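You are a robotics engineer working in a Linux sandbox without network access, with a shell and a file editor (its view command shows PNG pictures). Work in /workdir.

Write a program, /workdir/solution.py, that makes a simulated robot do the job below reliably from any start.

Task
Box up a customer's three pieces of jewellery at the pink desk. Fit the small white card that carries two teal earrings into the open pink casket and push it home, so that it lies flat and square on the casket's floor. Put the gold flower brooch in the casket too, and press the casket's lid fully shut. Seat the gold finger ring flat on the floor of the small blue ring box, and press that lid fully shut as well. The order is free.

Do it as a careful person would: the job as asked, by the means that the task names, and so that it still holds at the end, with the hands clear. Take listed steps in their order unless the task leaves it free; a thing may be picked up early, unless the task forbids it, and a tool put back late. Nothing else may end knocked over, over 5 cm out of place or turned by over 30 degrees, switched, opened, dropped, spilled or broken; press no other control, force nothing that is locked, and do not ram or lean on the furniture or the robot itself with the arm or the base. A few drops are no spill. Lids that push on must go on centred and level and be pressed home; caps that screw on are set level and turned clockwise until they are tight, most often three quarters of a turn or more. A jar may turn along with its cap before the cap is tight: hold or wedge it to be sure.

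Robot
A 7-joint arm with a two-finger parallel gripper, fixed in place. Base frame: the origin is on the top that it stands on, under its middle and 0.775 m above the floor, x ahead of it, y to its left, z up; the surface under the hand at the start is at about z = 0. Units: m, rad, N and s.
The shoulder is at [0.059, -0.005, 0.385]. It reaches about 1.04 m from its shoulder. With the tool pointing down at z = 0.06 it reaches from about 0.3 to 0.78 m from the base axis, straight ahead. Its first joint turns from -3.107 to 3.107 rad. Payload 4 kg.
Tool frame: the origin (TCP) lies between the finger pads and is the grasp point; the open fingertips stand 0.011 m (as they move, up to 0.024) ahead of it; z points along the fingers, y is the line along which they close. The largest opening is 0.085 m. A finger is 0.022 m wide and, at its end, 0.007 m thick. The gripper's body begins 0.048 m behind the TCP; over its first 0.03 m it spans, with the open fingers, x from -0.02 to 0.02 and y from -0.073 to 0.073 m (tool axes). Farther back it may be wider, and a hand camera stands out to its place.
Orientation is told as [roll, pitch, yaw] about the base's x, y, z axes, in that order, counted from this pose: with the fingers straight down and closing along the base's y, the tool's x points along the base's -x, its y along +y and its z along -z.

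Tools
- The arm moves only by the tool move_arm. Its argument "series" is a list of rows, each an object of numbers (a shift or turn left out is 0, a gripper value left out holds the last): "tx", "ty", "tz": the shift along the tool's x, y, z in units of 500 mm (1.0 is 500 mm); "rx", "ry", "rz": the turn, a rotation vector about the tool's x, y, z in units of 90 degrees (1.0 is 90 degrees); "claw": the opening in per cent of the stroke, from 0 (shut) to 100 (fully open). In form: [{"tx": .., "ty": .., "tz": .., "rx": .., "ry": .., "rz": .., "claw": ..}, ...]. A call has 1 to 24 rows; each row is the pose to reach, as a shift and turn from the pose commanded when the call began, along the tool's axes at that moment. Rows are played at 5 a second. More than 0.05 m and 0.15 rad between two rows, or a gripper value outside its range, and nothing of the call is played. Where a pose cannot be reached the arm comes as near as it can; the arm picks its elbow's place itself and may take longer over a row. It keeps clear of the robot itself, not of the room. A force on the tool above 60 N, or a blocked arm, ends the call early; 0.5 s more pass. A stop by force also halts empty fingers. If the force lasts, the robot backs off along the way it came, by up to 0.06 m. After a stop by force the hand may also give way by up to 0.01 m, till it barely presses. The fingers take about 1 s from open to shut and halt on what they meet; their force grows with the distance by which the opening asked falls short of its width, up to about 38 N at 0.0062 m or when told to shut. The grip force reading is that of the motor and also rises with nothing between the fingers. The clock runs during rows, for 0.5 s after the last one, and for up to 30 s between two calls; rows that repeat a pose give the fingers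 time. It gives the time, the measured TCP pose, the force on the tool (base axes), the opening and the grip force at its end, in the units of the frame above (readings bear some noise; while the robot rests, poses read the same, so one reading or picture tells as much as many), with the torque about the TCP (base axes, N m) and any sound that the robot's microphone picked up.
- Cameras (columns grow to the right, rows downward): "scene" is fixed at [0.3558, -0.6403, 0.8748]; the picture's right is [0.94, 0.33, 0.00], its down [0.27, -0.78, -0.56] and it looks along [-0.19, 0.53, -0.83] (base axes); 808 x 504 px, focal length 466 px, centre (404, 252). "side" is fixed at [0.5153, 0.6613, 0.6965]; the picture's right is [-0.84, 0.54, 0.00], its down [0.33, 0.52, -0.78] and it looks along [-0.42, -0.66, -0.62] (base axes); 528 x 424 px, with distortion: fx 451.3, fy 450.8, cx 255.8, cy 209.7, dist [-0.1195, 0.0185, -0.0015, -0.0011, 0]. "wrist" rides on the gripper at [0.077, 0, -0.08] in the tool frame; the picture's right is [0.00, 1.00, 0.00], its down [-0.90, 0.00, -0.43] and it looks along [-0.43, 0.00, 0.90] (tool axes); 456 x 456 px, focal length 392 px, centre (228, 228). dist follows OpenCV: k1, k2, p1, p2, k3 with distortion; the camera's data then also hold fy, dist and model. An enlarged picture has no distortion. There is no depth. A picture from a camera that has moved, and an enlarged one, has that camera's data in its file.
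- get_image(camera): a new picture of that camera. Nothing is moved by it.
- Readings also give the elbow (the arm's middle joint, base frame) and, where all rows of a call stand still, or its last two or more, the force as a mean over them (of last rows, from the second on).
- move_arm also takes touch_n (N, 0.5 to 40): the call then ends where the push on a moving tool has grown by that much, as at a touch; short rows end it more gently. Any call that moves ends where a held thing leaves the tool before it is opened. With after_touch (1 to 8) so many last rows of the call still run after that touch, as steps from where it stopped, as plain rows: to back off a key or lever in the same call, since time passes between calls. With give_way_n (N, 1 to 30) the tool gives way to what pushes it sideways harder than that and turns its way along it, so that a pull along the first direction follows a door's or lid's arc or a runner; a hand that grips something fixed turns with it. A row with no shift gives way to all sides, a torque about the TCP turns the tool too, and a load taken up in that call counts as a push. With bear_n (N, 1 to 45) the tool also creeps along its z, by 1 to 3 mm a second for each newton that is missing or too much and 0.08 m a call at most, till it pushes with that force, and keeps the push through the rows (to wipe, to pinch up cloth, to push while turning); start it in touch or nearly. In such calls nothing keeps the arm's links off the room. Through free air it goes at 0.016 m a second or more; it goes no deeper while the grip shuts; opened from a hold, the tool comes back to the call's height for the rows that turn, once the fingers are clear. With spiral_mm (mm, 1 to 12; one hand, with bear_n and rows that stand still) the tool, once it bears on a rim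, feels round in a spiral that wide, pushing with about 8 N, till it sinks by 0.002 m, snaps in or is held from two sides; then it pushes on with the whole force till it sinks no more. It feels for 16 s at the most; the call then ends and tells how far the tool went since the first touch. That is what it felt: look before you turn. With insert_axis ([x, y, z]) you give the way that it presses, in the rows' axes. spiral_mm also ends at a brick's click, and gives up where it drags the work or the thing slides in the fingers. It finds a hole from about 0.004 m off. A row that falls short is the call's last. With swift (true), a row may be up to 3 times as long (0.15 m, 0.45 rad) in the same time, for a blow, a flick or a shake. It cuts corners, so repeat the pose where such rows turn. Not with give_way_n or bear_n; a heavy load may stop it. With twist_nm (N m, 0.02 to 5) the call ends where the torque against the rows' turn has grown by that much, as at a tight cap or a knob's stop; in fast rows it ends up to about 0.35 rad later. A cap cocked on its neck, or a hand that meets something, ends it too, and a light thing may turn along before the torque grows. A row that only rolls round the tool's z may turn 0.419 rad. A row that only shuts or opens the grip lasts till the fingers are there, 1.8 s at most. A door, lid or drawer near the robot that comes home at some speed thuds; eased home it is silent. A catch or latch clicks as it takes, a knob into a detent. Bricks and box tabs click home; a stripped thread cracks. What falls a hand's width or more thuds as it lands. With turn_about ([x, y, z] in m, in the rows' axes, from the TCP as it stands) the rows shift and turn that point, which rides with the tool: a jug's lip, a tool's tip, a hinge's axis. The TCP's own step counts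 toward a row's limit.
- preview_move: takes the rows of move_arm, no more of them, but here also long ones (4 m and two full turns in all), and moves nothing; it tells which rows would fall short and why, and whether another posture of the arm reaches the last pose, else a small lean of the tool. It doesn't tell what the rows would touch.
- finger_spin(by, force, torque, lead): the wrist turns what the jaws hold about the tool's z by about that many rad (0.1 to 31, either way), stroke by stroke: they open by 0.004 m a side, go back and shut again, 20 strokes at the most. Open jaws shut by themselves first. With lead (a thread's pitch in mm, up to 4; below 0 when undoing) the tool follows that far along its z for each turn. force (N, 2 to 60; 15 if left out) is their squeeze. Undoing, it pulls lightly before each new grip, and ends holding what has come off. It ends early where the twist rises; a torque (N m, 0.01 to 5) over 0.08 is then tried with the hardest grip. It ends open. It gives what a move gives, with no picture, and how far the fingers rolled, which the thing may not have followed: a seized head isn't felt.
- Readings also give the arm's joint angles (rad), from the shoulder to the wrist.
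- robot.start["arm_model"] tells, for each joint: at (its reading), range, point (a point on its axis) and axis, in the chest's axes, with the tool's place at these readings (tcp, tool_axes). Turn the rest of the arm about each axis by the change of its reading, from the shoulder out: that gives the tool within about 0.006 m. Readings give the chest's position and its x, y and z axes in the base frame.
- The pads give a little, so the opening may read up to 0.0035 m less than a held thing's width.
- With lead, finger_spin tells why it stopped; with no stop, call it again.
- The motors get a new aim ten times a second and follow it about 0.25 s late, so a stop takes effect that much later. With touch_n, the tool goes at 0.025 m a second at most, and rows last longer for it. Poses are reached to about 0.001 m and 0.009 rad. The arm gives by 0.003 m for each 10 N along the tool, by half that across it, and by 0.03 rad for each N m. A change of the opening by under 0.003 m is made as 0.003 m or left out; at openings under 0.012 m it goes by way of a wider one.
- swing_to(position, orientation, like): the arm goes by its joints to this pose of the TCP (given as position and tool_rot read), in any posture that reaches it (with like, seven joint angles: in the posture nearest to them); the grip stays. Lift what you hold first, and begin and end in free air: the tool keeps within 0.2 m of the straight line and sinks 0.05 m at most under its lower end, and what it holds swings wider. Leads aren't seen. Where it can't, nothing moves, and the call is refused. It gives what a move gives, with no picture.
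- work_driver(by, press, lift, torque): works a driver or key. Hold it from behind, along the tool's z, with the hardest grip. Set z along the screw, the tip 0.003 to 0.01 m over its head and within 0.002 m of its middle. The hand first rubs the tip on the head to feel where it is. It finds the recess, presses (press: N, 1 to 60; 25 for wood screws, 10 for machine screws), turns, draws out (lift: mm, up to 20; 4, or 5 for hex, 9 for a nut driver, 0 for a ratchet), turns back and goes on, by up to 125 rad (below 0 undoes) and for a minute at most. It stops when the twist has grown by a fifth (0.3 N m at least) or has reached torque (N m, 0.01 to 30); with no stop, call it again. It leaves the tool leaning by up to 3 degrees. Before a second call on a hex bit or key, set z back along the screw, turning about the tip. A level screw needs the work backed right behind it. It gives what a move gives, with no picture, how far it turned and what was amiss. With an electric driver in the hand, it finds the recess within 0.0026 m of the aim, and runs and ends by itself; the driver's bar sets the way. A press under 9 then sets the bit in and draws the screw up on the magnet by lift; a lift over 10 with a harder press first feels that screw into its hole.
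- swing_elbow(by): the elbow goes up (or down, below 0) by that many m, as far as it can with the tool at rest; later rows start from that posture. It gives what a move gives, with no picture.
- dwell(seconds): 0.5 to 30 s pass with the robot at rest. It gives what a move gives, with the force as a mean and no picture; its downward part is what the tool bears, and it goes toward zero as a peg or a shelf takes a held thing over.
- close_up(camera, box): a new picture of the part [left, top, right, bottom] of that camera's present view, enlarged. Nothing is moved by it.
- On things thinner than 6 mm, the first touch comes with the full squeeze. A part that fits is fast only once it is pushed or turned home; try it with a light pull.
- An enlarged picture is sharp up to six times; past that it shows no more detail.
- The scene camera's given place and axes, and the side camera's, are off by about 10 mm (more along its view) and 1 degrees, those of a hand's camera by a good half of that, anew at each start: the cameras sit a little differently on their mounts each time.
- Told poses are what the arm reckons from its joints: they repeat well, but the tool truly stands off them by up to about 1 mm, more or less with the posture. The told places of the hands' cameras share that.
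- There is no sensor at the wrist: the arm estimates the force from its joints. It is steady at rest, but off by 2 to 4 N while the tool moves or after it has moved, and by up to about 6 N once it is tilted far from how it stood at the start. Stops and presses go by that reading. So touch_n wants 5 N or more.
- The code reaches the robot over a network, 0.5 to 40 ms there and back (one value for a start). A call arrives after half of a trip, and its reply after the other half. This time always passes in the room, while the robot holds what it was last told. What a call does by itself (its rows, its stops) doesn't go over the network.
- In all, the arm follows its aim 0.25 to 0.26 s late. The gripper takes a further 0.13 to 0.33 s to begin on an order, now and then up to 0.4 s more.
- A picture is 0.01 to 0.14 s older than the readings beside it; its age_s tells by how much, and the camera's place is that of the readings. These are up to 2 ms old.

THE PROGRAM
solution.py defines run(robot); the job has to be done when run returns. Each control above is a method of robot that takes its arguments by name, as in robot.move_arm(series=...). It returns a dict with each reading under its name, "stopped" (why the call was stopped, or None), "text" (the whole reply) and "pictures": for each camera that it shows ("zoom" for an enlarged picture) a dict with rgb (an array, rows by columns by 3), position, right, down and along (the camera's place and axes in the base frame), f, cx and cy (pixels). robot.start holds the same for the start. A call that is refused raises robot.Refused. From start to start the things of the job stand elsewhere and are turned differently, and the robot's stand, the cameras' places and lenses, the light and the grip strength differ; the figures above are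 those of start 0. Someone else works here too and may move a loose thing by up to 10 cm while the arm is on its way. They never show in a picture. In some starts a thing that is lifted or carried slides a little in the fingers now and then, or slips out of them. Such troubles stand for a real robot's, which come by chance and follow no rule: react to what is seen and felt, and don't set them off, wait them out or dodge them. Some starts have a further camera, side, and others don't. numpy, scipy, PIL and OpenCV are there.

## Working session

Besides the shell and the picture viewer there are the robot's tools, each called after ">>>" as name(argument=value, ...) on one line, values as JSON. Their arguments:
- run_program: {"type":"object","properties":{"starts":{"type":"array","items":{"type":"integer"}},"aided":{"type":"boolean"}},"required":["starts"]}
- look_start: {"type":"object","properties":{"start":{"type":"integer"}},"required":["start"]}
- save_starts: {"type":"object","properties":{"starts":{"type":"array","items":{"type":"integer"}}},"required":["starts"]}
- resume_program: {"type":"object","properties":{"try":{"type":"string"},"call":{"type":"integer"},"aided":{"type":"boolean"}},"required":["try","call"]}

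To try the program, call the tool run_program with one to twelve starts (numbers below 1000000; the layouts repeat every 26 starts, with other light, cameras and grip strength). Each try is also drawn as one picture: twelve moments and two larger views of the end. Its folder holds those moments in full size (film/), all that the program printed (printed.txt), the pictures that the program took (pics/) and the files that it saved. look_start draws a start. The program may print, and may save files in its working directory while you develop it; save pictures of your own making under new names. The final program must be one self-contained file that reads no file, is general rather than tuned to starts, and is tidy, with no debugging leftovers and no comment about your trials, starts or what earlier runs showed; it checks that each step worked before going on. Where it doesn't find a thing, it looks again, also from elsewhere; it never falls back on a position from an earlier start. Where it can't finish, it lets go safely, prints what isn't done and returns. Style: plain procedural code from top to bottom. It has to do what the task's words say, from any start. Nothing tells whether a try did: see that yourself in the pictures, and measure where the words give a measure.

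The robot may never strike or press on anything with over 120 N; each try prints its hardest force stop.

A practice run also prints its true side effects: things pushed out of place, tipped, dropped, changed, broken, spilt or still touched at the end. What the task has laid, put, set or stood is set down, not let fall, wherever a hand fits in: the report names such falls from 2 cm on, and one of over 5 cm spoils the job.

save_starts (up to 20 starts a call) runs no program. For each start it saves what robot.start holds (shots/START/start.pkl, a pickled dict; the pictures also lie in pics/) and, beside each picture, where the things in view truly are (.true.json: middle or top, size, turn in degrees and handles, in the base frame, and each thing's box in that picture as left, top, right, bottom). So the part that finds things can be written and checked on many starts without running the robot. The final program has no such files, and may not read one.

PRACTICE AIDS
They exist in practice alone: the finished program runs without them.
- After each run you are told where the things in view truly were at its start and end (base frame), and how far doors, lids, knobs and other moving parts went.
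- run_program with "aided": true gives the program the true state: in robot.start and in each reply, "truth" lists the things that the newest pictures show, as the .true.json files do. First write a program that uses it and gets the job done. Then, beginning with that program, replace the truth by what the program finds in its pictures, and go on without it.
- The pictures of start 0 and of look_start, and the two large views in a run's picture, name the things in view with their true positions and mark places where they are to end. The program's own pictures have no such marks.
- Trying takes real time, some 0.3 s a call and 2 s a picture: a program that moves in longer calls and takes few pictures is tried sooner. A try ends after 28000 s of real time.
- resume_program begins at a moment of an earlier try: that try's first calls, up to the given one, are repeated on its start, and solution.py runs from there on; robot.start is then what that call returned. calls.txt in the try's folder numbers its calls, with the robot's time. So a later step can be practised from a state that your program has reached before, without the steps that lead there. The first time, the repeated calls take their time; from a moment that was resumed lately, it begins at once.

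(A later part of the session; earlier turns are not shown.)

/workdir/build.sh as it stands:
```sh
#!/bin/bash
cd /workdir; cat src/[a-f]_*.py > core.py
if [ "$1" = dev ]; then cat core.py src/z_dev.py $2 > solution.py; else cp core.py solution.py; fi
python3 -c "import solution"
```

```bash
cd /workdir && cat src/f_job.py
```

```text
# ----------------------------------------------------------------------------------- the job

def fingers_on(job, name, angles, opening, height):
    """The tools and TCPs that bring the fingertips to a piece, at these angles and this height over its base."""
    base, pose = job.last_seen[name]
    tools = attitude(*angles.T)
    pinch = np.zeros((len(tools), 3))
    pinch[:, 0] = -0.007 * np.clip(angles[:, 1] / 0.3, -1, 1)
    pinch[:, 2] = fingertip(opening) - 0.003
    tcps = placed(np.array([[PIECES[name].hold, 0, 0]]), pose) - np.einsum('nij,nj->ni', tools, pinch)
    tcps[:, 2] = base + height + lowest(tools, opening)
    return tools, tcps


def approaches(job, name, tools, tcps, angles):
    """Routes along the tool to a piece; upright ones that begin with the piece in view cost least."""
    base, pose = job.last_seen[name]
    hovers = tcps - HOVER * tools[:, :, 2]
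    rim = circle(max(PIECES[name].half), base + 0.004, 8) + [*pose[:2], 0]
    unseen = hidden(rim, (hovers + tools @ LENS)[:, None], solids(job)).mean(1)
    return np.stack([hovers, tcps], 1), 3 * angles[:, 1] ** 2 + 150 * angles[:, 2] ** 2 + 3 * unseen


def grasps(job, name):
    """Ways of taking a piece: the tools, the TCPs as the fingers close, and the angles."""
    piece = PIECES[name]
    headings = np.radians(np.arange(0, 360, 10)) if piece.round else job.last_seen[name][1][2] + np.array([0, np.pi])
    angles = lattice(headings, PITCHES, [0] if piece.round else np.radians([-5, -2.5, 0, 2.5, 5]))
    return *fingers_on(job, name, angles, piece.grip, piece.gap), angles


def hold_of(job, name, tcp, tool):
    """How a piece sits in the fingers when they take it at this pose."""
    base, pose = job.last_seen[name]
    heading = np.arctan2(tool[1, 0], tool[0, 0])
    offset = (np.r_[pose[:2], base] - tcp) @ turn('z', heading) * [1, 0, 1]
    turned = 0.0 if PIECES[name].round else wrap(pose[2] - heading)
    return Record(name=name, offset=offset, lean=turn('z', -heading) @ tool, turned=turned)


def far_end(job):
    """The sign of the casket's y at the end that is farther from the arm."""
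    pose = job.poses['casket']
    return np.sign((pose[:2] - ARM_AXIS) @ turn('z', pose[2])[:2, 1]) or 1.0


def placings(job, held):
    """Ways of lowering the piece in the fingers onto the floor of its box."""
    piece = PIECES[held.name]
    box, pose = BOXES[piece.box], job.poses[piece.box]
    # A shift is along the casket, away from the arm; a lapse is the share of the piece's offset left uncorrected.
    if held.name == 'card':
        headings, shifts, lapses = np.array([0, np.pi]) - wrap(2 * held.turned) / 2, [CARD_SHIFT], [0]
    elif held.name == 'brooch':
        headings, shifts, lapses = np.radians(np.arange(0, 360, 10)), [-0.008, -0.002, 0.004], [0]
    else:
        headings, shifts, lapses = np.radians(np.arange(0, 360, 45)), [0.0], [0, 0.33, 0.67, 1]
    heading, roll, shift, lapse = lattice(pose[2] + headings, np.radians([-2.5, 0, 2.5]), shifts, lapses).T
    tools = turn('z', heading) @ turn('x', roll) @ held.lean
    spots = np.c_[0 * shift, shift * (far_end(job) if piece.box == 'casket' else 0), 0 * shift + box.floor]
    offsets = held.offset * (1 - np.outer(lapse, [1, 0, 0]))
    tcps = placed(spots, pose) - np.einsum('nij,nj->ni', tools, offsets @ held.lean)
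    costs = 100 * roll ** 2 + 0.3 * (1 + np.cos(heading - pose[2])) + 0.3 * (lapse * held.offset[0] / RING_PLAY) ** 2
    return tools, np.stack([tcps + LIFT * UP, tcps, tcps + HOVER * UP], 1), costs


def draggings(job, name, shift, hook=False):
    """Ways of drawing a piece this far with the shut fingers, pressed on it or with a corner hooked into it."""
    pitches = PITCHES[abs(PITCHES) > 0.4] if hook else PITCHES
    angles = lattice(np.radians(np.arange(0, 360, 15)), pitches, [0])
    tools, tcps = fingers_on(job, name, angles, 0.0, 0.002 if hook else PIECES[name].height)
    routes, costs = approaches(job, name, tools, tcps, angles)
    if hook:
        # The flat of the fingertips would ride up on the piece rather than draw it.
        costs += 2 * ramp(np.sign(angles[:, 1]) * (tools[:, :, 0] @ shift) / np.linalg.norm(shift), 0, 0.7)
    return tools, np.concatenate([routes, routes[:, ::-1] + shift], 1), costs


def draw_along(job, shift, bite):
    """From a touch, sink in by the bite and draw the fingers along."""
    straight(job, job.tcp - bite * UP, job.tool)
    straight(job, job.tcp + shift, job.tool, 0.002, touch_n=15)
    straight(job, job.tcp + 0.008 * UP, job.tool)


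def drag(job, name, shift, hook=False):
    """Feel down onto a piece with the shut fingers and draw it this far."""
    (_, tcp, _, hover), tool = line_up(job, lambda: draggings(job, name, shift, hook), 0.0, lambda: refresh(job, name))
    if feel(job, tcp + 0.014 * UP, tool, 0.004, 7):
        raise Trouble(f'the fingers met something over the {name}')
    feel(job, tcp - 0.012 * UP, tool)
    draw_along(job, shift, -0.0015 if hook else 0.001)
    straight(job, hover, tool, 0.01)
    pose = job.last_seen[name][1] + 0.8 * shift
    job.last_seen[name] = floor_under(job, pose), pose
    job.veiled.discard(name)


def lay_flat(job, name):
    """Draw a piece that has come to rest on edge, leaning or on a rim to where it has room to lie flat."""
    points = sight_askew(job, name)
    x, y, z = points.mean(0)
    job.last_seen[name] = z, np.array([x, y, job.last_seen[name][1][2]])
    job.veiled.add(name)
    spreads, axes = np.linalg.eigh(np.cov(points[:, :2].T))
    on_edge = name == 'ring' and spreads[0] < 0.45 * spreads[1]
    hook = name == 'ring' and not on_edge
    radius = min(PIECES[name].half)
    ways = np.outer([-1, 1], np.r_[axes[:, 0], 0]) if on_edge else circle(1, 0, 8)
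    shifts = np.vstack([share * radius * ways for share in (1.2, 2)])
    disc = np.vstack([np.c_[circle(share * radius, 0, 24), np.full(24, 0.006)] for share in (0.35, 0.7, 1)])
    start = np.array([x, y, 0.015])
    costs = crowding(job, start + shifts, np.eye(3)[None], disc) + 10 * hidden(start + shifts, start, solids(job))
    costs += [20 * np.linalg.norm(shift) + tightness(job, *draggings(job, name, shift, hook), hand_shape(0.0))
              for shift in shifts]
    drag(job, name, shifts[costs.argmin()], hook)


def recover(job, name):
    """Find a piece whose place isn't known; if it isn't lying flat near its last place, look for it askew."""
    with suppress(Missing):
        for _ in range(3 if name in job.last_seen else 0):
            with suppress(Missing):
                return find(job, name, looks=4)
            lay_flat(job, name)
    return find(job, name)


def way_out(job, name, tools, routes, costs, shape):
    """A short and free way over the desk to where a piece can be taken best."""
    pose = job.last_seen[name][1]
    rim = np.c_[placed(rim_of(name), pose * [0, 0, 1]) + 0.002 * UP, np.full(len(rim_of(name)), 0.003)]
    ways = []
    for shift in np.vstack([circle(length, 0, 12) for length in (0.02, 0.035, 0.055)]):
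        path = np.r_[pose[:2], 0] + np.outer([0.33, 0.67, 1], shift)
        cost = 20 * np.linalg.norm(shift) + 6 * crowding(job, path, np.eye(3)[None], rim).mean()
        cost += 10 * np.mean(~job.desk[cells_of(circle(0.05, 0) + path[-1])])
        ways.append((cost + choose(job, tools[::4], routes[::4] + shift, costs[::4], shape)[0], shift))
    return min(ways, key=lambda way: way[0])[1]


def placing_costs(job, name):
    """For each way of taking a piece, the cost of laying it into its box afterwards."""
    tools, tcps, angles = grasps(job, name)
    twists = posture(tcps, tools)[:, 3]
    costs = np.full(len(tools), np.inf)
    for pitch in PITCHES:
        k = np.argmin(abs(angles[:, 1] - pitch) + abs(angles[:, 2]))
        held = hold_of(job, name, tcps[k], tools[k])
        ways = placings(job, held)
        cost, best = choose(job, *ways, hand_shape(PIECES[name].grip + RELEASE, held))
        if best is not None:
            roll = abs(twists - posture(ways[1][best, -1], ways[0][best])[3])
            costs = np.where(angles[:, 1] == pitch, cost + 0.12 * roll, costs)
    return costs


def make_room(job, name):
    """Draw a piece out into the open if the fingers don't fit round it, or keep failing to take it there."""
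    shape = hand_shape(PIECES[name].opening)
    for stuck in (len(job.tried) in STUCK_AFTER, False):
        tools, tcps, angles = grasps(job, name)
        routes, costs = approaches(job, name, tools, tcps, angles)
        costs += placing_costs(job, name)
        if not stuck and tightness(job, tools, routes, costs, shape) < 1:
            return
        shift = way_out(job, name, tools, routes, costs, shape)
        if tightness(job, *draggings(job, name, shift), hand_shape(0.0)) > 0.7:
            return
        drag(job, name, shift)
        find(job, name)


def pick(job, name):
    """Take a piece from where it lies, in a way that also lets it be laid into its box."""
    piece = PIECES[name]
    opening = piece.grip + BOX_PLAY if job.last_seen[name][0] else piece.opening
    later = placing_costs(job, name)

    def options():
        tools, tcps, angles = grasps(job, name)
        routes, costs = approaches(job, name, tools, tcps, angles)
        return tools, routes, costs + later

    (_, tcp), tool = line_up(job, options, opening, lambda: refresh(job, name))
    reach = lowest(tool, piece.grip) - lowest(tool, job.opening) + piece.gap - 0.001 * (name == 'card')
    contact = tcp - reach * UP
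    if not feel(job, contact - 0.008 * tool[:, 2], tool, 0.005, 8):
        straight(job, contact - 0.004 * UP, tool, 0.001, touch_n=6)
    raised = job.tcp[2] - contact[2]
    if raised > (0.018 if job.tried else 0.003):
        raise Trouble(f'the fingers met something over the {name}')
    # A piece that has been missed before may be propped up on something.
    propped = raised if raised > 0.003 else 0.0
    tcp[2] = contact[2] + (propped or np.clip(raised, -0.0015, 0.001)) + reach
    straight(job, tcp, tool)
    set_fingers(job, 0.0)
    if abs(job.opening - piece.grip) > 0.14 * piece.grip:
        width = job.opening
        set_fingers(job, opening)
        del job.poses[name]
        raise Trouble(f'the fingers closed to {1000 * width:.0f} mm, which is not the {name}')
    job.held = hold_of(job, name, job.tcp - propped * UP, tool)
    job.taken_at = job.tcp, job.tool
    del job.poses[name]
    job.veiled.discard(name)
    job.laid.discard(name)
    for view in job.views:
        view.peaks[name] = []
    if straight(job, job.tcp + LIFT * tool[:, 2] / tool[2, 2], tool, 0.01):
        raise Trouble(f'the {name} could not be lifted')


def let_go(job):
    """Open the fingers just enough to leave the piece where it stands, and rise from it."""
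    name, grip = job.held.name, job.opening
    base, pose = held_pose(job)
    job.last_seen[name] = max(base, 0.0), pose
    job.held = None
    set_fingers(job, min(grip + RELEASE, PIECES[name].grip + BOX_PLAY))
    if job.opening < grip + 0.001:
        set_fingers(job, grip + 0.003)
    straight(job, job.tcp + HOVER * UP, job.tool, 0.008)


def place(job, name):
    """Lower the piece in the fingers onto the floor of its box, push it home and let go."""
    piece = PIECES[name]
    box = BOXES[piece.box]

    def look():
        if name == 'card':
            refresh_held_card(job)
        elif name == 'ring':
            refresh_held_ring(job)
        refresh(job, piece.box)

    (_, tcp, _), tool = line_up(job, lambda: placings(job, job.held), job.opening + RELEASE, look)
    if not feel(job, tcp + 0.006 * UP, tool, 0.004, 7):
        straight(job, tcp - 0.005 * UP, tool, 0.001, touch_n=6)
    if job.tcp[2] > tcp[2] + 0.0065:
        raise Trouble(f'the {name} did not reach the floor of the {piece.box}')
    if name == 'card':
        inward = turn('z', job.poses['casket'][2])[:, 1] * far_end(job) * (CARD_HOME - CARD_SHIFT)
        straight(job, job.tcp + 0.002 * UP, tool)
        straight(job, job.tcp + inward, tool, 0.002)
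    if piece.push:
        straight(job, job.tcp - 0.012 * UP, tool, 0.001, touch_n=piece.push)
    let_go(job)
    job.last_seen[name] = box.floor, job.last_seen[name][1]
    job.laid.add(name)


def lies_well(job, name):
    """Look whether a piece lies on the floor of its box; the card must be square and off the brooch."""
    piece = PIECES[name]
    refresh(job, name)
    base, pose = job.last_seen[name]
    if base != BOXES[piece.box].floor:
        return False
    refresh(job, piece.box)
    if name == 'card':
        askew = abs(wrap(2 * (pose[2] - job.poses[piece.box][2]))) / 2
        apart = np.linalg.norm(np.maximum(abs(relative(job.poses.get('brooch', pose + 1), pose)) - piece.half, 0))
        if askew > np.radians(3) or apart < PIECES['brooch'].half[0] - 0.008:
            return False
    return inside(job, piece.box, pose, min(piece.half) - 0.004)


def shove(job, name, stroke, look, beyond=0.0):
    """Lower the shut fingers to a box's floor and push along the stroke, which is in the box's frame."""
    def options():
        pose = job.poses[name]
        ends = placed(np.c_[stroke(), [0, 0]], pose)
        way = (ends[1] - ends[0]) / np.linalg.norm(ends[1] - ends[0])
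        heading, pitch, roll = lattice(pose[2] + np.radians([0, 90, 180, 270]), LEANS, LEANS).T
        tools = attitude(heading, pitch, roll)
        first, last = ends[:, None] + shut_fingers(tools, way) + (BOXES[name].floor + 0.002) * UP
        costs = 3 * (pitch ** 2 + roll ** 2) + 0.3 * (1 + np.cos(heading - pose[2]))
        return tools, np.stack([first + HOVER * UP, first, last, last + HOVER * UP], 1), costs

    (_, first, last, _), tool = line_up(job, options, 0.0, look)
    way = (last - first) / np.linalg.norm(last - first)
    if not feel(job, first, tool, 0.004, 7):
        feel(job, last + beyond * way, tool, 0.003, 8)
        straight(job, job.tcp - 0.003 * way, tool)
    straight(job, job.tcp + HOVER * UP, tool, 0.01)


def nudge_brooch(job):
    """Slide the brooch to the near end of the casket, to make room for the card."""
    box, radius = BOXES['casket'], PIECES['brooch'].half[0]
    goal = WALL + radius + 0.0015 - box.half[1]

    def brooch_at():
        return relative(job.poses['brooch'], job.poses['casket']) * [1, far_end(job)]

    def stroke():
        x, y = brooch_at()
        return np.array([[x, y + radius + 0.007], [x, goal + radius]]) * [1, far_end(job)]

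    for _ in range(3):
        if brooch_at()[1] < goal + 0.005:
            return
        shove(job, 'casket', stroke, lambda: (refresh(job, 'brooch'), refresh(job, 'casket')))
        expected = placed(np.array([[brooch_at()[0], far_end(job) * goal, 0]]), job.poses['casket'])[0]
        job.last_seen['brooch'] = box.floor, expected
        if not lies_well(job, 'brooch'):
            raise Trouble('the brooch is not in the casket')
    raise Trouble('the brooch would not slide aside')


def centre_ring(job):
    """Draw the ring to the middle of its box, where it has no wall to lean on."""
    for _ in range(3):
        ring, box = job.last_seen['ring'][1], job.poses['ring box']
        if abs(relative(ring, box)).max() < RING_PLAY:
            return
        drag(job, 'ring', np.r_[box[:2] - ring[:2], 0], hook=True)
        find(job, 'ring box')
        if not lies_well(job, 'ring'):
            raise Trouble('the ring is not in the ring box')
    raise Trouble('the ring would not come to the middle of its box')


def free_ring(job):
    """If the ring lies close behind the lid of its box, slide the empty box a little away from it."""
    x, y = relative(job.poses['ring'], job.poses['ring box'])
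    inner = BOXES['ring box'].half[0] - WALL
    if inner < x < 0.075 and abs(y) < 0.055 and 'ring box' not in job.slid:
        shove(job, 'ring box', lambda: [[-PAD_HALF, 0], [-inner, 0]], lambda: refresh(job, 'ring box'), BOX_SLIDE)
        pose = job.poses['ring box']
        job.slid['ring box'] = -BOX_SLIDE * turn('z', pose[2])[:, 0]
        job.last_seen['ring box'] = 0.0, pose + job.slid['ring box']
        find(job, 'ring box')
        find(job, 'ring')


def pack(job, name):
    """Put a piece into its box, unless it lies well there already, and check the outcome."""
    piece = PIECES[name]
    if job.held and len(job.tried) > 1:
        put_back(job)
    if piece.box not in job.poses or job.tried:
        find(job, piece.box)
    if not job.held:
        if name not in job.poses:
            recover(job, name)
        if name == 'ring':
            free_ring(job)
        may_stay = job.last_seen[name][0] and (name != 'card' or name in job.laid)
        if not (may_stay and lies_well(job, name)):
            if not job.last_seen[name][0]:
                make_room(job, name)
            pick(job, name)
    if job.held:
        place(job, name)
        if not lies_well(job, name):
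            raise Trouble(f'the {name} does not lie well in the {piece.box}')
    if name == 'brooch':
        nudge_brooch(job)
    elif name == 'ring':
        centre_ring(job)


def shut(job, name):
    """Swing a lid over with the shut fingers, draw a slid box back, press the lid home and check its height."""
    box = BOXES[name]
    if name not in job.poses:
        find(job, name)

    def options():
        pose = job.poses[name]
        headings = pose[2] + np.radians([0, 90, 150, 165, 180, 195, 210, 270])
        heading, pitch, roll = lattice(headings, LEANS, LEANS).T
        tools = attitude(heading, pitch, roll)
        hinge, lid_axes = lid_frame(box, np.linspace(LID_OPEN, 0.15, 9))
        arc = hinge + lid_axes @ [-1.5 * box.half[0], 0, box.lid]
        behind = arc[0] + [0.015, 0, 0]
        way = placed(np.vstack([behind + [0, 0, HOVER], behind, arc]), pose)
        backward = turn('z', pose[2])[:, 0]
        costs = 5 * (pitch ** 2 + roll ** 2) + 0.5 * (1 + np.cos(heading - pose[2]))
        costs += 3 * ramp(tools[:, :, 2] @ backward, 0, 0.3)
        return tools, way + shut_fingers(tools, -backward)[:, None], costs

    route, tool = line_up(job, options, 0.0, lambda: refresh(job, name), without=name)
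    if feel(job, route[1], tool, 0.005, 7):
        raise Trouble(f'the fingers met something behind the lid of the {name}')
    arc = np.vstack([np.linspace(a, b, 4)[1:] for a, b in zip(route[1:], route[2:])])
    for tcps in (arc[:12], arc[12:]):
        play(job, tcps, np.array([tool] * len(tcps)), touch_n=12)
    top = box.rim + 0.001 + box.lid
    below = np.r_[route[-1, :2], top + lowest(tool, 0) - 0.015]
    if name in job.slid and straight(job, below, tool, 0.001, touch_n=LID_PUSHES[0]):
        back = -job.slid.pop(name)
        draw_along(job, back, 0.001)
        below += back
        settle(job, name, 0.0, job.poses[name] + back)
    for force in LID_PUSHES:
        pressed = straight(job, below, tool, 0.001, touch_n=force)
        if pressed and -0.005 < job.tcp[2] - lowest(job.tool, 0) - top < 0.0012:
            job.lids[name] = 0.0
            break
    straight(job, job.tcp + HOVER * UP, tool, 0.01)
    if job.lids[name]:
        raise Trouble(f'the lid of the {name} is not shut')


def back_off(job):
    """After trouble, draw the hand up out of whatever it is near, and unwind the arm if it is twisted."""
    if job.tcp[2] < 0.12:
        straight(job, job.tcp + 0.02 * UP, job.tool, 0.005, touch_n=15)
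        straight(job, job.tcp - 0.05 * job.tool[:, 2], job.tool, 0.01, touch_n=15)
    if abs(job.joints[4]) > 2.0:
        unwind(job)


def put_back(job):
    """Set the piece in the fingers down where it was taken from."""
    tcp, tool = job.taken_at
    travel(job, tcp + HOVER * UP, tool)
    feel(job, tcp - 0.003 * UP, tool, 0.003)
    let_go(job)


def attempt(job, step, *names, tries=8):
    """Carry out a step, afresh and in another way after each trouble; tells whether it was done."""
    job.tried = []
    while tries > 0:
        job.chosen = None
        job.veiled.clear()
        try:
            step(job, *names)
            return True
        except Trouble as trouble:
            print(f'{step.__name__}: {trouble}')
            tries -= 3 if isinstance(trouble, Missing) else 1
            if job.chosen is not None:
                job.tried.append(job.chosen)
        try:
            back_off(job)
        except Trouble as trouble:
            print(f'{step.__name__}: {trouble}')
    return False


def withdraw(job):
    """Raise the hand clear of everything."""
    start = posture(job.tcp, job.tool)
    start[2] = max(start[2], 0.28)
    travel(job, *tool_pose(start))


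def new_job(robot):
    """All that is known about the robot and the desk, kept up to date as the job goes on."""
    job = Record(
        robot=robot,
        fix=np.zeros(6),                          # the wrist camera's calibration
        cast=np.zeros(3, np.float32),             # the colour cast of its pictures
        views=[],                                 # the pictures kept for searching
        heights=[],                               # the map of the clutter
        poses={},                                 # the things whose place is known
        last_seen={},                             # for each thing, the level it lay on and its pose
        looked_from=[],                           # where the camera has been in the present search
        veiled=set(),                             # things that can't be seen from the working pose
        lids={name: LID_OPEN for name in BOXES},
        held=None,                                # the piece in the fingers and how it sits there
        laid=set(),                               # the pieces that the hand has laid into their box
        slid={})                                  # how far a box has been slid out of the way
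    note(job, robot.start)
    recarve(job)
    return job


def run(robot):
    job = new_job(robot)
    if not attempt(job, survey, tries=2):
        print('Not done: the desk could not be surveyed, so nothing was packed.')
        return
    for box in BOXES:
        attempt(job, find, box, tries=1)
    recarve(job)
    for name in PIECES:
        attempt(job, find, name, tries=1)
    undone = []
    for box in BOXES:
        missing = []
        for name, piece in PIECES.items():
            if piece.box == box and not attempt(job, pack, name):
                missing.append(f'the {name} is not packed')
                if job.held:
                    attempt(job, put_back, tries=2)
        if missing or not attempt(job, shut, box, tries=2):
            undone += missing + [f'the {box} is not shut']
    attempt(job, withdraw, tries=2)
    if undone:
        print('Not done: ' + '; '.join(undone) + '.')
    else:
        print('All three pieces are packed and both lids are shut.')
```

```bash
cd /workdir && ./build.sh && cmp core.py solution.py && awk 'length>120' solution.py | wc -l && (python3 -m pyflakes solution.py 2>&1 | head) ; grep -n -i -E "start [0-9]|trial|debug|truth|open\(|pickle" solution.py | head; free -m; cp solution.py sol_038.py
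```

```text
0
python3.13: No module named pyflakes
407:        trials = random.multivariate_normal(guess, cover, 600)
408:        sized = points * np.c_[trials[:, 3], trials[:, 3], np.ones(len(trials))][:, None]
409:        inner, outer = [sample(blurred, project(view, placed(sized + shift * normals, trials[:, :3])))
413:        doubt = 20 * (trials[:, 3] - 1) ** 2 + 15 * np.linalg.norm(trials[:, :2] - pose[:2], axis=1)
414:        best = trials[np.argsort(doubt - crisp)[:30]]
               total        used        free      shared  buff/cache   available
Mem:            3984         409        3253          13         569        3575
Swap:              0           0           0
```

>>> run_program(starts=[123,124,125,126,127,128,130,131,132,133,134,135])

```text
start 123: the program ran to its end; ended at 282 s after 201 calls; force stops 0; side effects: none; picture: runs/038_start123/film.png
truly, at the start (base frame, m): drop earring card middle [0.222, -0.284, 0.005], turned 123.0 degrees; pink trinket casket top [0.283, -0.099, 0.024], turned -45.0 degrees; flower brooch middle [0.255, 0.035, 0.005], turned -34.0 degrees; pink trinket casket lid middle [0.327, -0.055, 0.078], turned to 100.0 degrees (shut 0.0, open 100.0); finger ring middle [0.358, -0.161, 0.003], turned -154.0 degrees; blue ring box top [0.403, -0.191, 0.012], turned -135.0 degrees; blue ring box lid middle [0.431, -0.219, 0.043], turned to 100.0 degrees (shut 0.0, open 100.0); church picture tile middle [0.431, -0.384, 0.14], turned -133.0 degrees; owl picture tile middle [0.509, -0.306, 0.14], turned -138.0 degrees; cash register seven key middle [0.53, -0.403, 0.155], slid to -0.0 (shut 0.0, open 0.003); lace box lid middle [0.492, -0.306, 0.082], turned -133.0 degrees; cash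 register four key middle [0.5, -0.433, 0.142], slid to -0.0 (shut 0.0, open 0.003); rose picture tile middle [0.586, -0.229, 0.14], turned -127.0 degrees; cash register one key middle [0.47, -0.463, 0.129], slid to -0.0 (shut 0.0, open 0.003); cash register eight key middle [0.559, -0.433, 0.155], slid to -0.0 (shut 0.0, open 0.003); cash register five key middle [0.529, -0.462, 0.142], slid to -0.0 (shut 0.0, open 0.003)
truly, at the end (base frame, m): drop earring card middle [0.29, -0.108, 0.029], turned 135.0 degrees; pink trinket casket top [0.282, -0.098, 0.024], turned -45.0 degrees; flower brooch middle [0.256, -0.074, 0.029], turned 159.0 degrees; pink trinket casket lid middle [0.282, -0.099, 0.057], turned to -0.0 degrees (shut 0.0, open 100.0); finger ring middle [0.403, -0.188, 0.015], turned -148.0 degrees; blue ring box top [0.404, -0.19, 0.012], turned -135.0 degrees; blue ring box lid middle [0.403, -0.19, 0.033], turned to -0.0 degrees (shut 0.0, open 100.0); trinket casket middle [0.282, -0.098, 0.02], turned -45.0 degrees; card terminal ok key middle [0.389, -0.031, 0.02], slid to -0.0 (shut 0.0, open 0.003); ring box middle [0.404, -0.19, 0.01], turned -135.0 degrees; card terminal middle [0.442, -0.046, 0.021], turned -127.0 degrees; marker cap middle [0.497, 0.114, 0.164], turned -135.0 degrees; owl picture tile middle [0.509, -0.306, 0.14], turned -138.0 degrees; size marker middle [0.411, 0.05, 0.009], turned -85.0 degrees; hand gel cap middle [0.569, -0.11, 0.097], turned -135.0 degrees; church picture tile middle [0.431, -0.384, 0.14], turned -133.0 degrees
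truly, parts that move: pink trinket casket lid turns from 0 (shut) to 100 (open) degrees: 100 at the start, -0 to 100 on the way, -0 at the end; blue ring box lid turns from 0 (shut) to 100 (open) degrees: 100 at the start, -0 to 100 on the way, -0 at the end; cash register seven key slides from 0 (shut) to 3 (open) mm: -0 at the start, -0 to -0 on the way, -0 at the end; cash register four key slides from 0 (shut) to 3 (open) mm: -0 at the start, -0 to -0 on the way, -0 at the end; cash register one key slides from 0 (shut) to 3 (open) mm: -0 at the start, -0 to -0 on the way, -0 at the end; cash register eight key slides from 0 (shut) to 3 (open) mm: -0 at the start, -0 to -0 on the way, -0 at the end; cash register five key slides from 0 (shut) to 3 (open) mm: -0 at the start, -0 to -0 on the way, -0 at the end; card terminal ok key slides from 0 (shut) to 3 (open) mm: -0 at the start, -0 to -0 on the way, -0 at the end
All three pieces are packed and both lids are shut.

start 124: the program ran to its end; ended at 736 s after 489 calls; force stops 0; side effects: sale earrings was dropped, not set down; picture: runs/038_start124/film.png
truly, at the start (base frame, m): drop earring card middle [0.345, -0.523, 0.005], turned -126.0 degrees; pink trinket casket top [0.283, -0.099, 0.024], turned -45.0 degrees; flower brooch middle [0.22, 0.172, 0.005], turned -145.0 degrees; pink trinket casket lid middle [0.327, -0.055, 0.078], turned to 100.0 degrees (shut 0.0, open 100.0); finger ring middle [0.288, -0.209, 0.003], turned -123.0 degrees; blue ring box top [0.403, -0.191, 0.012], turned -135.0 degrees; blue ring box lid middle [0.431, -0.219, 0.043], turned to 100.0 degrees (shut 0.0, open 100.0); owl picture tile middle [0.509, -0.306, 0.14], turned -138.0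 degrees; rose picture tile middle [0.586, -0.229, 0.14], turned -127.0 degrees; church picture tile middle [0.431, -0.384, 0.14], turned -133.0 degrees; lace box lid middle [0.492, -0.306, 0.082], turned -133.0 degrees; cash register seven key middle [0.529, -0.403, 0.155], slid to -0.0 (shut 0.0, open 0.003); cash register four key middle [0.5, -0.433, 0.142], slid to -0.0 (shut 0.0, open 0.003); cash register eight key middle [0.559, -0.433, 0.155], slid to -0.0 (shut 0.0, open 0.003); hand gel cap middle [0.569, -0.111, 0.097], turned -135.0 degrees; lace-covered box middle [0.492, -0.306, 0.041], turned -133.0 degrees
truly, at the end (base frame, m): drop earring card middle [0.152, -0.125, 0.005], turned -24.0 degrees; pink trinket casket top [0.283, -0.099, 0.024], turned -45.0 degrees; flower brooch middle [0.264, -0.074, 0.029], turned 113.0 degrees; pink trinket casket lid middle [0.327, -0.055, 0.078], turned to 100.0 degrees (shut 0.0, open 100.0); finger ring middle [0.402, -0.193, 0.015], turned -96.0 degrees; blue ring box top [0.403, -0.192, 0.012], turned -135.0 degrees; blue ring box lid middle [0.403, -0.192, 0.033], turned to -0.0 degrees (shut 0.0, open 100.0); pompom pen middle [0.508, 0.153, 0.103], turned -135.0 degrees; marker cap middle [0.497, 0.114, 0.164], turned -135.0 degrees; nail varnish middle [0.448, 0.242, 0.04], turned -135.0 degrees; lattice basket middle [0.424, 0.194, 0.061], turned -135.0 degrees; nail varnish middle [0.424, 0.219, 0.04], turned -133.0 degrees; nail varnish middle [0.399, 0.194, 0.04], turned -133.0 degrees; nail varnish middle [0.449, 0.193, 0.04], turned -135.0 degrees; nail varnish middle [0.375, 0.17, 0.04], turned -137.0 degrees; nail varnish middle [0.425, 0.169, 0.04], turned -133.0 degrees
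truly, parts that move: pink trinket casket lid turns from 0 (shut) to 100 (open) degrees: 100 at the start, 100 to 100 on the way, 100 at the end; blue ring box lid turns from 0 (shut) to 100 (open) degrees: 100 at the start, -0 to 100 on the way, -0 at the end; cash register seven key slides from 0 (shut) to 3 (open) mm: -0 at the start, -0 to -0 on the way, -0 at the end; cash register four key slides from 0 (shut) to 3 (open) mm: -0 at the start, -0 to -0 on the way, -0 at the end; cash register eight key slides from 0 (shut) to 3 (open) mm: -0 at the start, -0 to -0 on the way, -0 at the end; cash register five key slides from 0 (shut) to 3 (open) mm: -0 at the start, -0 to -0 on the way, -0 at the end; card terminal ok key slides from 0 (shut) to 3 (open) mm: -0 at the start, -0 to -0 on the way, -0 at the end; cash register one key slides from 0 (shut) to 3 (open) mm: -0 at the start, -0 to -0 on the way, -0 at the end
pack: the card slipped out of the fingers
pack: the card was not found
pack: the card was not found
pack: the card was not found
Not done: the card is not packed; the casket is not shut.

start 125: the program ran to its end; ended at 281 s after 195 calls; force stops 0; side effects: none; picture: runs/038_start125/film.png
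truly, at the start (base frame, m): drop earring card middle [0.199, -0.361, 0.005], turned -147.0 degrees; pink trinket casket top [0.283, -0.099, 0.024], turned -45.0 degrees; flower brooch middle [0.288, 0.219, 0.005], turned -67.0 degrees; pink trinket casket lid middle [0.327, -0.055, 0.078], turned to 100.0 degrees (shut 0.0, open 100.0); finger ring middle [0.313, -0.269, 0.003], turned -165.0 degrees; blue ring box top [0.403, -0.191, 0.012], turned -135.0 degrees; blue ring box lid middle [0.431, -0.219, 0.043], turned to 100.0 degrees (shut 0.0, open 100.0); owl picture tile middle [0.509, -0.306, 0.14], turned -138.0 degrees; rose picture tile middle [0.586, -0.229, 0.14], turned -127.0 degrees; cash register seven key middle [0.53, -0.403, 0.155], slid to -0.0 (shut 0.0, open 0.003); church picture tile middle [0.431, -0.384, 0.14], turned -133.0 degrees; lace box lid middle [0.492, -0.306, 0.082], turned -133.0 degrees; hand gel cap middle [0.569, -0.11, 0.097], turned -135.0 degrees; wire bead necklace middle [0.667, -0.097, 0.163], turned -115.0 degrees; cash register eight key middle [0.559, -0.433, 0.155], slid to -0.0 (shut 0.0, open 0.003); cash register four key middle [0.5, -0.433, 0.142], slid to -0.0 (shut 0.0, open 0.003)
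truly, at the end (base frame, m): drop earring card middle [0.291, -0.107, 0.029], turned 135.0 degrees; pink trinket casket top [0.282, -0.099, 0.024], turned -45.0 degrees; flower brooch middle [0.254, -0.077, 0.029], turned 160.0 degrees; pink trinket casket lid middle [0.282, -0.099, 0.057], turned to -0.0 degrees (shut 0.0, open 100.0); finger ring middle [0.401, -0.19, 0.015], turned -148.0 degrees; blue ring box top [0.402, -0.19, 0.012], turned -135.0 degrees; blue ring box lid middle [0.402, -0.19, 0.033], turned to -0.0 degrees (shut 0.0, open 100.0); trinket casket middle [0.282, -0.099, 0.02], turned -45.0 degrees; card terminal ok key middle [0.389, -0.031, 0.02], slid to -0.0 (shut 0.0, open 0.003); ring box middle [0.402, -0.19, 0.01], turned -135.0 degrees; card terminal middle [0.442, -0.046, 0.021], turned -127.0 degrees; marker cap middle [0.497, 0.114, 0.164], turned -135.0 degrees; owl picture tile middle [0.509, -0.306, 0.14], turned -138.0 degrees; size marker middle [0.411, 0.05, 0.009], turned -85.0 degrees; hand gel cap middle [0.569, -0.11, 0.097], turned -135.0 degrees; size marker middle [0.455, 0.026, 0.009], turned -115.0 degrees
truly, parts that move: pink trinket casket lid turns from 0 (shut) to 100 (open) degrees: 100 at the start, -0 to 100 on the way, -0 at the end; blue ring box lid turns from 0 (shut) to 100 (open) degrees: 100 at the start, -0 to 100 on the way, -0 at the end; cash register seven key slides from 0 (shut) to 3 (open) mm: -0 at the start, -0 to -0 on the way, -0 at the end; cash register eight key slides from 0 (shut) to 3 (open) mm: -0 at the start, -0 to -0 on the way, -0 at the end; cash register four key slides from 0 (shut) to 3 (open) mm: -0 at the start, -0 to -0 on the way, -0 at the end; card terminal ok key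 slides from 0 (shut) to 3 (open) mm: -0 at the start, -0 to -0 on the way, -0 at the end; cash register one key slides from 0 (shut) to 3 (open) mm: -0 at the start, -0 to -0 on the way, -0 at the end; cash register two key slides from 0 (shut) to 3 (open) mm: -0 at the start, -0 to -0 on the way, -0 at the end
All three pieces are packed and both lids are shut.

start 126: the program ran to its end; ended at 293 s after 216 calls; force stops 0; side effects: none; picture: runs/038_start126/film.png
truly, at the start (base frame, m): drop earring card middle [0.005, -0.189, 0.005], turned -87.0 degrees; pink trinket casket top [0.13, -0.27, 0.024], turned -90.0 degrees; flower brooch middle [0.234, -0.117, 0.005], turned 170.0 degrees; pink trinket casket lid middle [0.193, -0.27, 0.078], turned to 100.0 degrees (shut 0.0, open 100.0); finger ring middle [0.018, -0.326, 0.003], turned -45.0 degrees; blue ring box top [0.15, -0.42, 0.012], turned 180.0 degrees; blue ring box lid middle [0.15, -0.46, 0.043], turned to 100.0 degrees (shut 0.0, open 100.0); church picture tile middle [0.033, -0.576, 0.14], turned -178.0 degrees; cash register one key middle [0.005, -0.66, 0.129], slid to -0.0 (shut 0.0, open 0.003); cash register four key middle [0.047, -0.66, 0.142], slid to -0.0 (shut 0.0, open 0.003); cash register seven key middle [0.089, -0.659, 0.155], slid to -0.0 (shut 0.0, open 0.003); cash register two key middle [0.005, -0.701, 0.129], slid to -0.0 (shut 0.0, open 0.003); owl picture tile middle [0.143, -0.576, 0.14], turned 177.0 degrees; cash register five key middle [0.047, -0.701, 0.142], slid to -0.0 (shut 0.0, open 0.003); cash register eight key middle [0.089, -0.701, 0.155], slid to -0.0 (shut 0.0, open 0.003); lace box lid middle [0.132, -0.564, 0.082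], turned -178.0 degrees
truly, at the end (base frame, m): drop earring card middle [0.13, -0.279, 0.029], turned -90.0 degrees; pink trinket casket top [0.13, -0.27, 0.024], turned -90.0 degrees; flower brooch middle [0.134, -0.234, 0.029], turned 67.0 degrees; pink trinket casket lid middle [0.13, -0.27, 0.057], turned to -0.0 degrees (shut 0.0, open 100.0); finger ring middle [0.151, -0.42, 0.015], turned -24.0 degrees; blue ring box top [0.15, -0.421, 0.012], turned 180.0 degrees; blue ring box lid middle [0.15, -0.42, 0.033], turned to -0.0 degrees (shut 0.0, open 100.0); trinket casket middle [0.13, -0.27, 0.02], turned -90.0 degrees; card terminal ok key middle [0.253, -0.297, 0.02], slid to -0.0 (shut 0.0, open 0.003); ring box middle [0.15, -0.421, 0.01], turned 180.0 degrees; card terminal middle [0.28, -0.345, 0.021], turned -172.0 degrees; marker cap middle [0.432, -0.271, 0.164], turned -180.0 degrees; size marker middle [0.326, -0.256, 0.009], turned -130.0 degrees; owl picture tile middle [0.143, -0.576, 0.14], turned 177.0 degrees; hand gel cap middle [0.324, -0.48, 0.097], turned 180.0 degrees; size marker middle [0.34, -0.303, 0.009], turned -160.0 degrees
truly, parts that move: pink trinket casket lid turns from 0 (shut) to 100 (open) degrees: 100 at the start, -0 to 100 on the way, -0 at the end; blue ring box lid turns from 0 (shut) to 100 (open) degrees: 100 at the start, -0 to 100 on the way, -0 at the end; cash register one key slides from 0 (shut) to 3 (open) mm: -0 at the start, -0 to -0 on the way, -0 at the end; cash register four key slides from 0 (shut) to 3 (open) mm: -0 at the start, -0 to -0 on the way, -0 at the end; cash register seven key slides from 0 (shut) to 3 (open) mm: -0 at the start, -0 to -0 on the way, -0 at the end; cash register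 two key slides from 0 (shut) to 3 (open) mm: -0 at the start, -0 to -0 on the way, -0 at the end; cash register five key slides from 0 (shut) to 3 (open) mm: -0 at the start, -0 to -0 on the way, -0 at the end; cash register eight key slides from 0 (shut) to 3 (open) mm: -0 at the start, -0 to -0 on the way, -0 at the end
pack: the fingers met something over the card
All three pieces are packed and both lids are shut.

start 127: the program ran to its end; ended at 312 s after 208 calls; force stops 0; side effects: none; picture: runs/038_start127/film.png
truly, at the start (base frame, m): drop earring card middle [0.33, 0.24, 0.005], turned -63.0 degrees; pink trinket casket top [0.099, 0.283, 0.024], turned 45.0 degrees; flower brooch middle [-0.085, 0.239, 0.005], turned -40.0 degrees; pink trinket casket lid middle [0.054, 0.327, 0.078], turned to 100.0 degrees (shut 0.0, open 100.0); finger ring middle [0.139, 0.218, 0.003], turned -20.0 degrees; blue ring box top [0.191, 0.403, 0.012], turned -45.0 degrees; blue ring box lid middle [0.219, 0.431, 0.043], turned to 100.0 degrees (shut 0.0, open 100.0); church picture tile middle [0.384, 0.431, 0.14], turned -43.0 degrees; cash register four key middle [0.433, 0.5, 0.142], slid to -0.0 (shut 0.0, open 0.003); cash register seven key middle [0.403, 0.53, 0.155], slid to -0.0 (shut 0.0, open 0.003); owl picture tile middle [0.306, 0.509, 0.14], turned -48.0 degrees; cash register one key middle [0.462, 0.47, 0.129], slid to -0.0 (shut 0.0, open 0.003); cash register five key middle [0.462, 0.529, 0.142], slid to -0.0 (shut 0.0, open 0.003); cash register eight key middle [0.432, 0.559, 0.155], slid to -0.0 (shut 0.0, open 0.003); cash register two key middle [0.492, 0.5, 0.129], slid to -0.0 (shut 0.0, open 0.003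); lace box lid middle [0.306, 0.493, 0.082], turned -43.0 degrees
truly, at the end (base frame, m): drop earring card middle [0.108, 0.291, 0.029], turned -135.0 degrees; pink trinket casket top [0.099, 0.283, 0.024], turned 45.0 degrees; flower brooch middle [0.077, 0.254, 0.029], turned -69.0 degrees; pink trinket casket lid middle [0.099, 0.283, 0.057], turned to -0.0 degrees (shut 0.0, open 100.0); finger ring middle [0.191, 0.404, 0.015], turned -134.0 degrees; blue ring box top [0.191, 0.403, 0.012], turned -45.0 degrees; blue ring box lid middle [0.191, 0.403, 0.033], turned to -0.0 degrees (shut 0.0, open 100.0); trinket casket middle [0.099, 0.283, 0.02], turned 45.0 degrees; card terminal ok key middle [0.031, 0.389, 0.02], slid to -0.0 (shut 0.0, open 0.003); ring box middle [0.191, 0.403, 0.01], turned -45.0 degrees; card terminal middle [0.046, 0.442, 0.021], turned -37.0 degrees; marker cap middle [-0.114, 0.497, 0.164], turned -45.0 degrees; owl picture tile middle [0.306, 0.509, 0.14], turned -48.0 degrees; size marker middle [-0.05, 0.411, 0.009], turned 5.0 degrees; hand gel cap middle [0.11, 0.569, 0.097], turned -45.0 degrees; size marker middle [-0.026, 0.455, 0.009], turned -25.0 degrees
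truly, parts that move: pink trinket casket lid turns from 0 (shut) to 100 (open) degrees: 100 at the start, -0 to 100 on the way, -0 at the end; blue ring box lid turns from 0 (shut) to 100 (open) degrees: 100 at the start, -0 to 100 on the way, -0 at the end; cash register four key slides from 0 (shut) to 3 (open) mm: -0 at the start, -0 to -0 on the way, -0 at the end; cash register seven key slides from 0 (shut) to 3 (open) mm: -0 at the start, -0 to -0 on the way, -0 at the end; cash register one key slides from 0 (shut) to 3 (open) mm: -0 at the start, -0 to -0 on the way, -0 at the end; cash register five key slides from 0 (shut) to 3 (open) mm: -0 at the start, -0 to -0 on the way, -0 at the end; cash register eight key slides from 0 (shut) to 3 (open) mm: -0 at the start, -0 to -0 on the way, -0 at the end; cash register two key slides from 0 (shut) to 3 (open) mm: -0 at the start, -0 to -0 on the way, -0 at the end
pack: the ring slipped out of the fingers
All three pieces are packed and both lids are shut.

start 128: the program ran to its end; ended at 298 s after 208 calls; force stops 0; side effects: none; picture: runs/038_start128/film.png
truly, at the start (base frame, m): drop earring card middle [0.148, -0.221, 0.005], turned 13.0 degrees; pink trinket casket top [0.283, -0.099, 0.024], turned -45.0 degrees; flower brooch middle [0.199, 0.022, 0.005], turned -87.0 degrees; pink trinket casket lid middle [0.327, -0.055, 0.078], turned to 100.0 degrees (shut 0.0, open 100.0); finger ring middle [0.169, -0.356, 0.003], turned -140.0 degrees; blue ring box top [0.403, -0.191, 0.012], turned -135.0 degrees; blue ring box lid middle [0.431, -0.219, 0.043], turned to 100.0 degrees (shut 0.0, open 100.0); wire bead necklace middle [0.667, -0.097, 0.163], turned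 -115.0 degrees; rose picture tile middle [0.586, -0.229, 0.14], turned -127.0 degrees; wire bead necklace middle [0.676, -0.077, 0.172], turned -115.0 degrees; wire bead necklace middle [0.643, -0.03, 0.163], turned 155.0 degrees; hand gel cap middle [0.569, -0.11, 0.097], turned -135.0 degrees; wire bead necklace middle [0.7, -0.026, 0.181], turned 65.0 degrees; wire bead necklace middle [0.709, -0.006, 0.181], turned 65.0 degrees; wire bead necklace middle [0.733, -0.073, 0.172], turned -25.0 degrees; owl picture tile middle [0.509, -0.306, 0.14], turned -138.0 degrees
truly, at the end (base frame, m): drop earring card middle [0.29, -0.108, 0.029], turned -45.0 degrees; pink trinket casket top [0.282, -0.098, 0.024], turned -45.0 degrees; flower brooch middle [0.26, -0.072, 0.029], turned 142.0 degrees; pink trinket casket lid middle [0.282, -0.099, 0.057], turned to -0.0 degrees (shut 0.0, open 100.0); finger ring middle [0.405, -0.189, 0.015], turned -94.0 degrees; blue ring box top [0.404, -0.19, 0.012], turned -135.0 degrees; blue ring box lid middle [0.404, -0.19, 0.033], turned to -0.0 degrees (shut 0.0, open 100.0); trinket casket middle [0.282, -0.098, 0.02], turned -45.0 degrees; card terminal ok key middle [0.389, -0.031, 0.02], slid to -0.0 (shut 0.0, open 0.003); ring box middle [0.404, -0.19, 0.01], turned -135.0 degrees; card terminal middle [0.442, -0.046, 0.021], turned -127.0 degrees; marker cap middle [0.497, 0.114, 0.164], turned -135.0 degrees; owl picture tile middle [0.509, -0.306, 0.14], turned -138.0 degrees; size marker middle [0.411, 0.05, 0.009], turned -85.0 degrees; hand gel cap middle [0.569, -0.11, 0.097], turned -135.0 degrees; size marker middle [0.455, 0.026, 0.009], turned -115.0 degrees
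truly, parts that move: pink trinket casket lid turns from 0 (shut) to 100 (open) degrees: 100 at the start, -0 to 100 on the way, -0 at the end; blue ring box lid turns from 0 (shut) to 100 (open) degrees: 100 at the start, -0 to 100 on the way, -0 at the end; card terminal ok key slides from 0 (shut) to 3 (open) mm: -0 at the start, -0 to -0 on the way, -0 at the end; cash register seven key slides from 0 (shut) to 3 (open) mm: -0 at the start, -0 to -0 on the way, -0 at the end; cash register four key slides from 0 (shut) to 3 (open) mm: -0 at the start, -0 to -0 on the way, -0 at the end; cash register eight key slides from 0 (shut) to 3 (open) mm: -0 at the start, -0 to -0 on the way, -0 at the end; cash register one key slides from 0 (shut) to 3 (open) mm: -0 at the start, -0 to -0 on the way, -0 at the end; cash register two key slides from 0 (shut) to 3 (open) mm: -0 at the start, -0 to -0 on the way, -0 at the end
All three pieces are packed and both lids are shut.

start 130: the program ran to its end; ended at 289 s after 198 calls; force stops 0; side effects: none; picture: runs/038_start130/film.png
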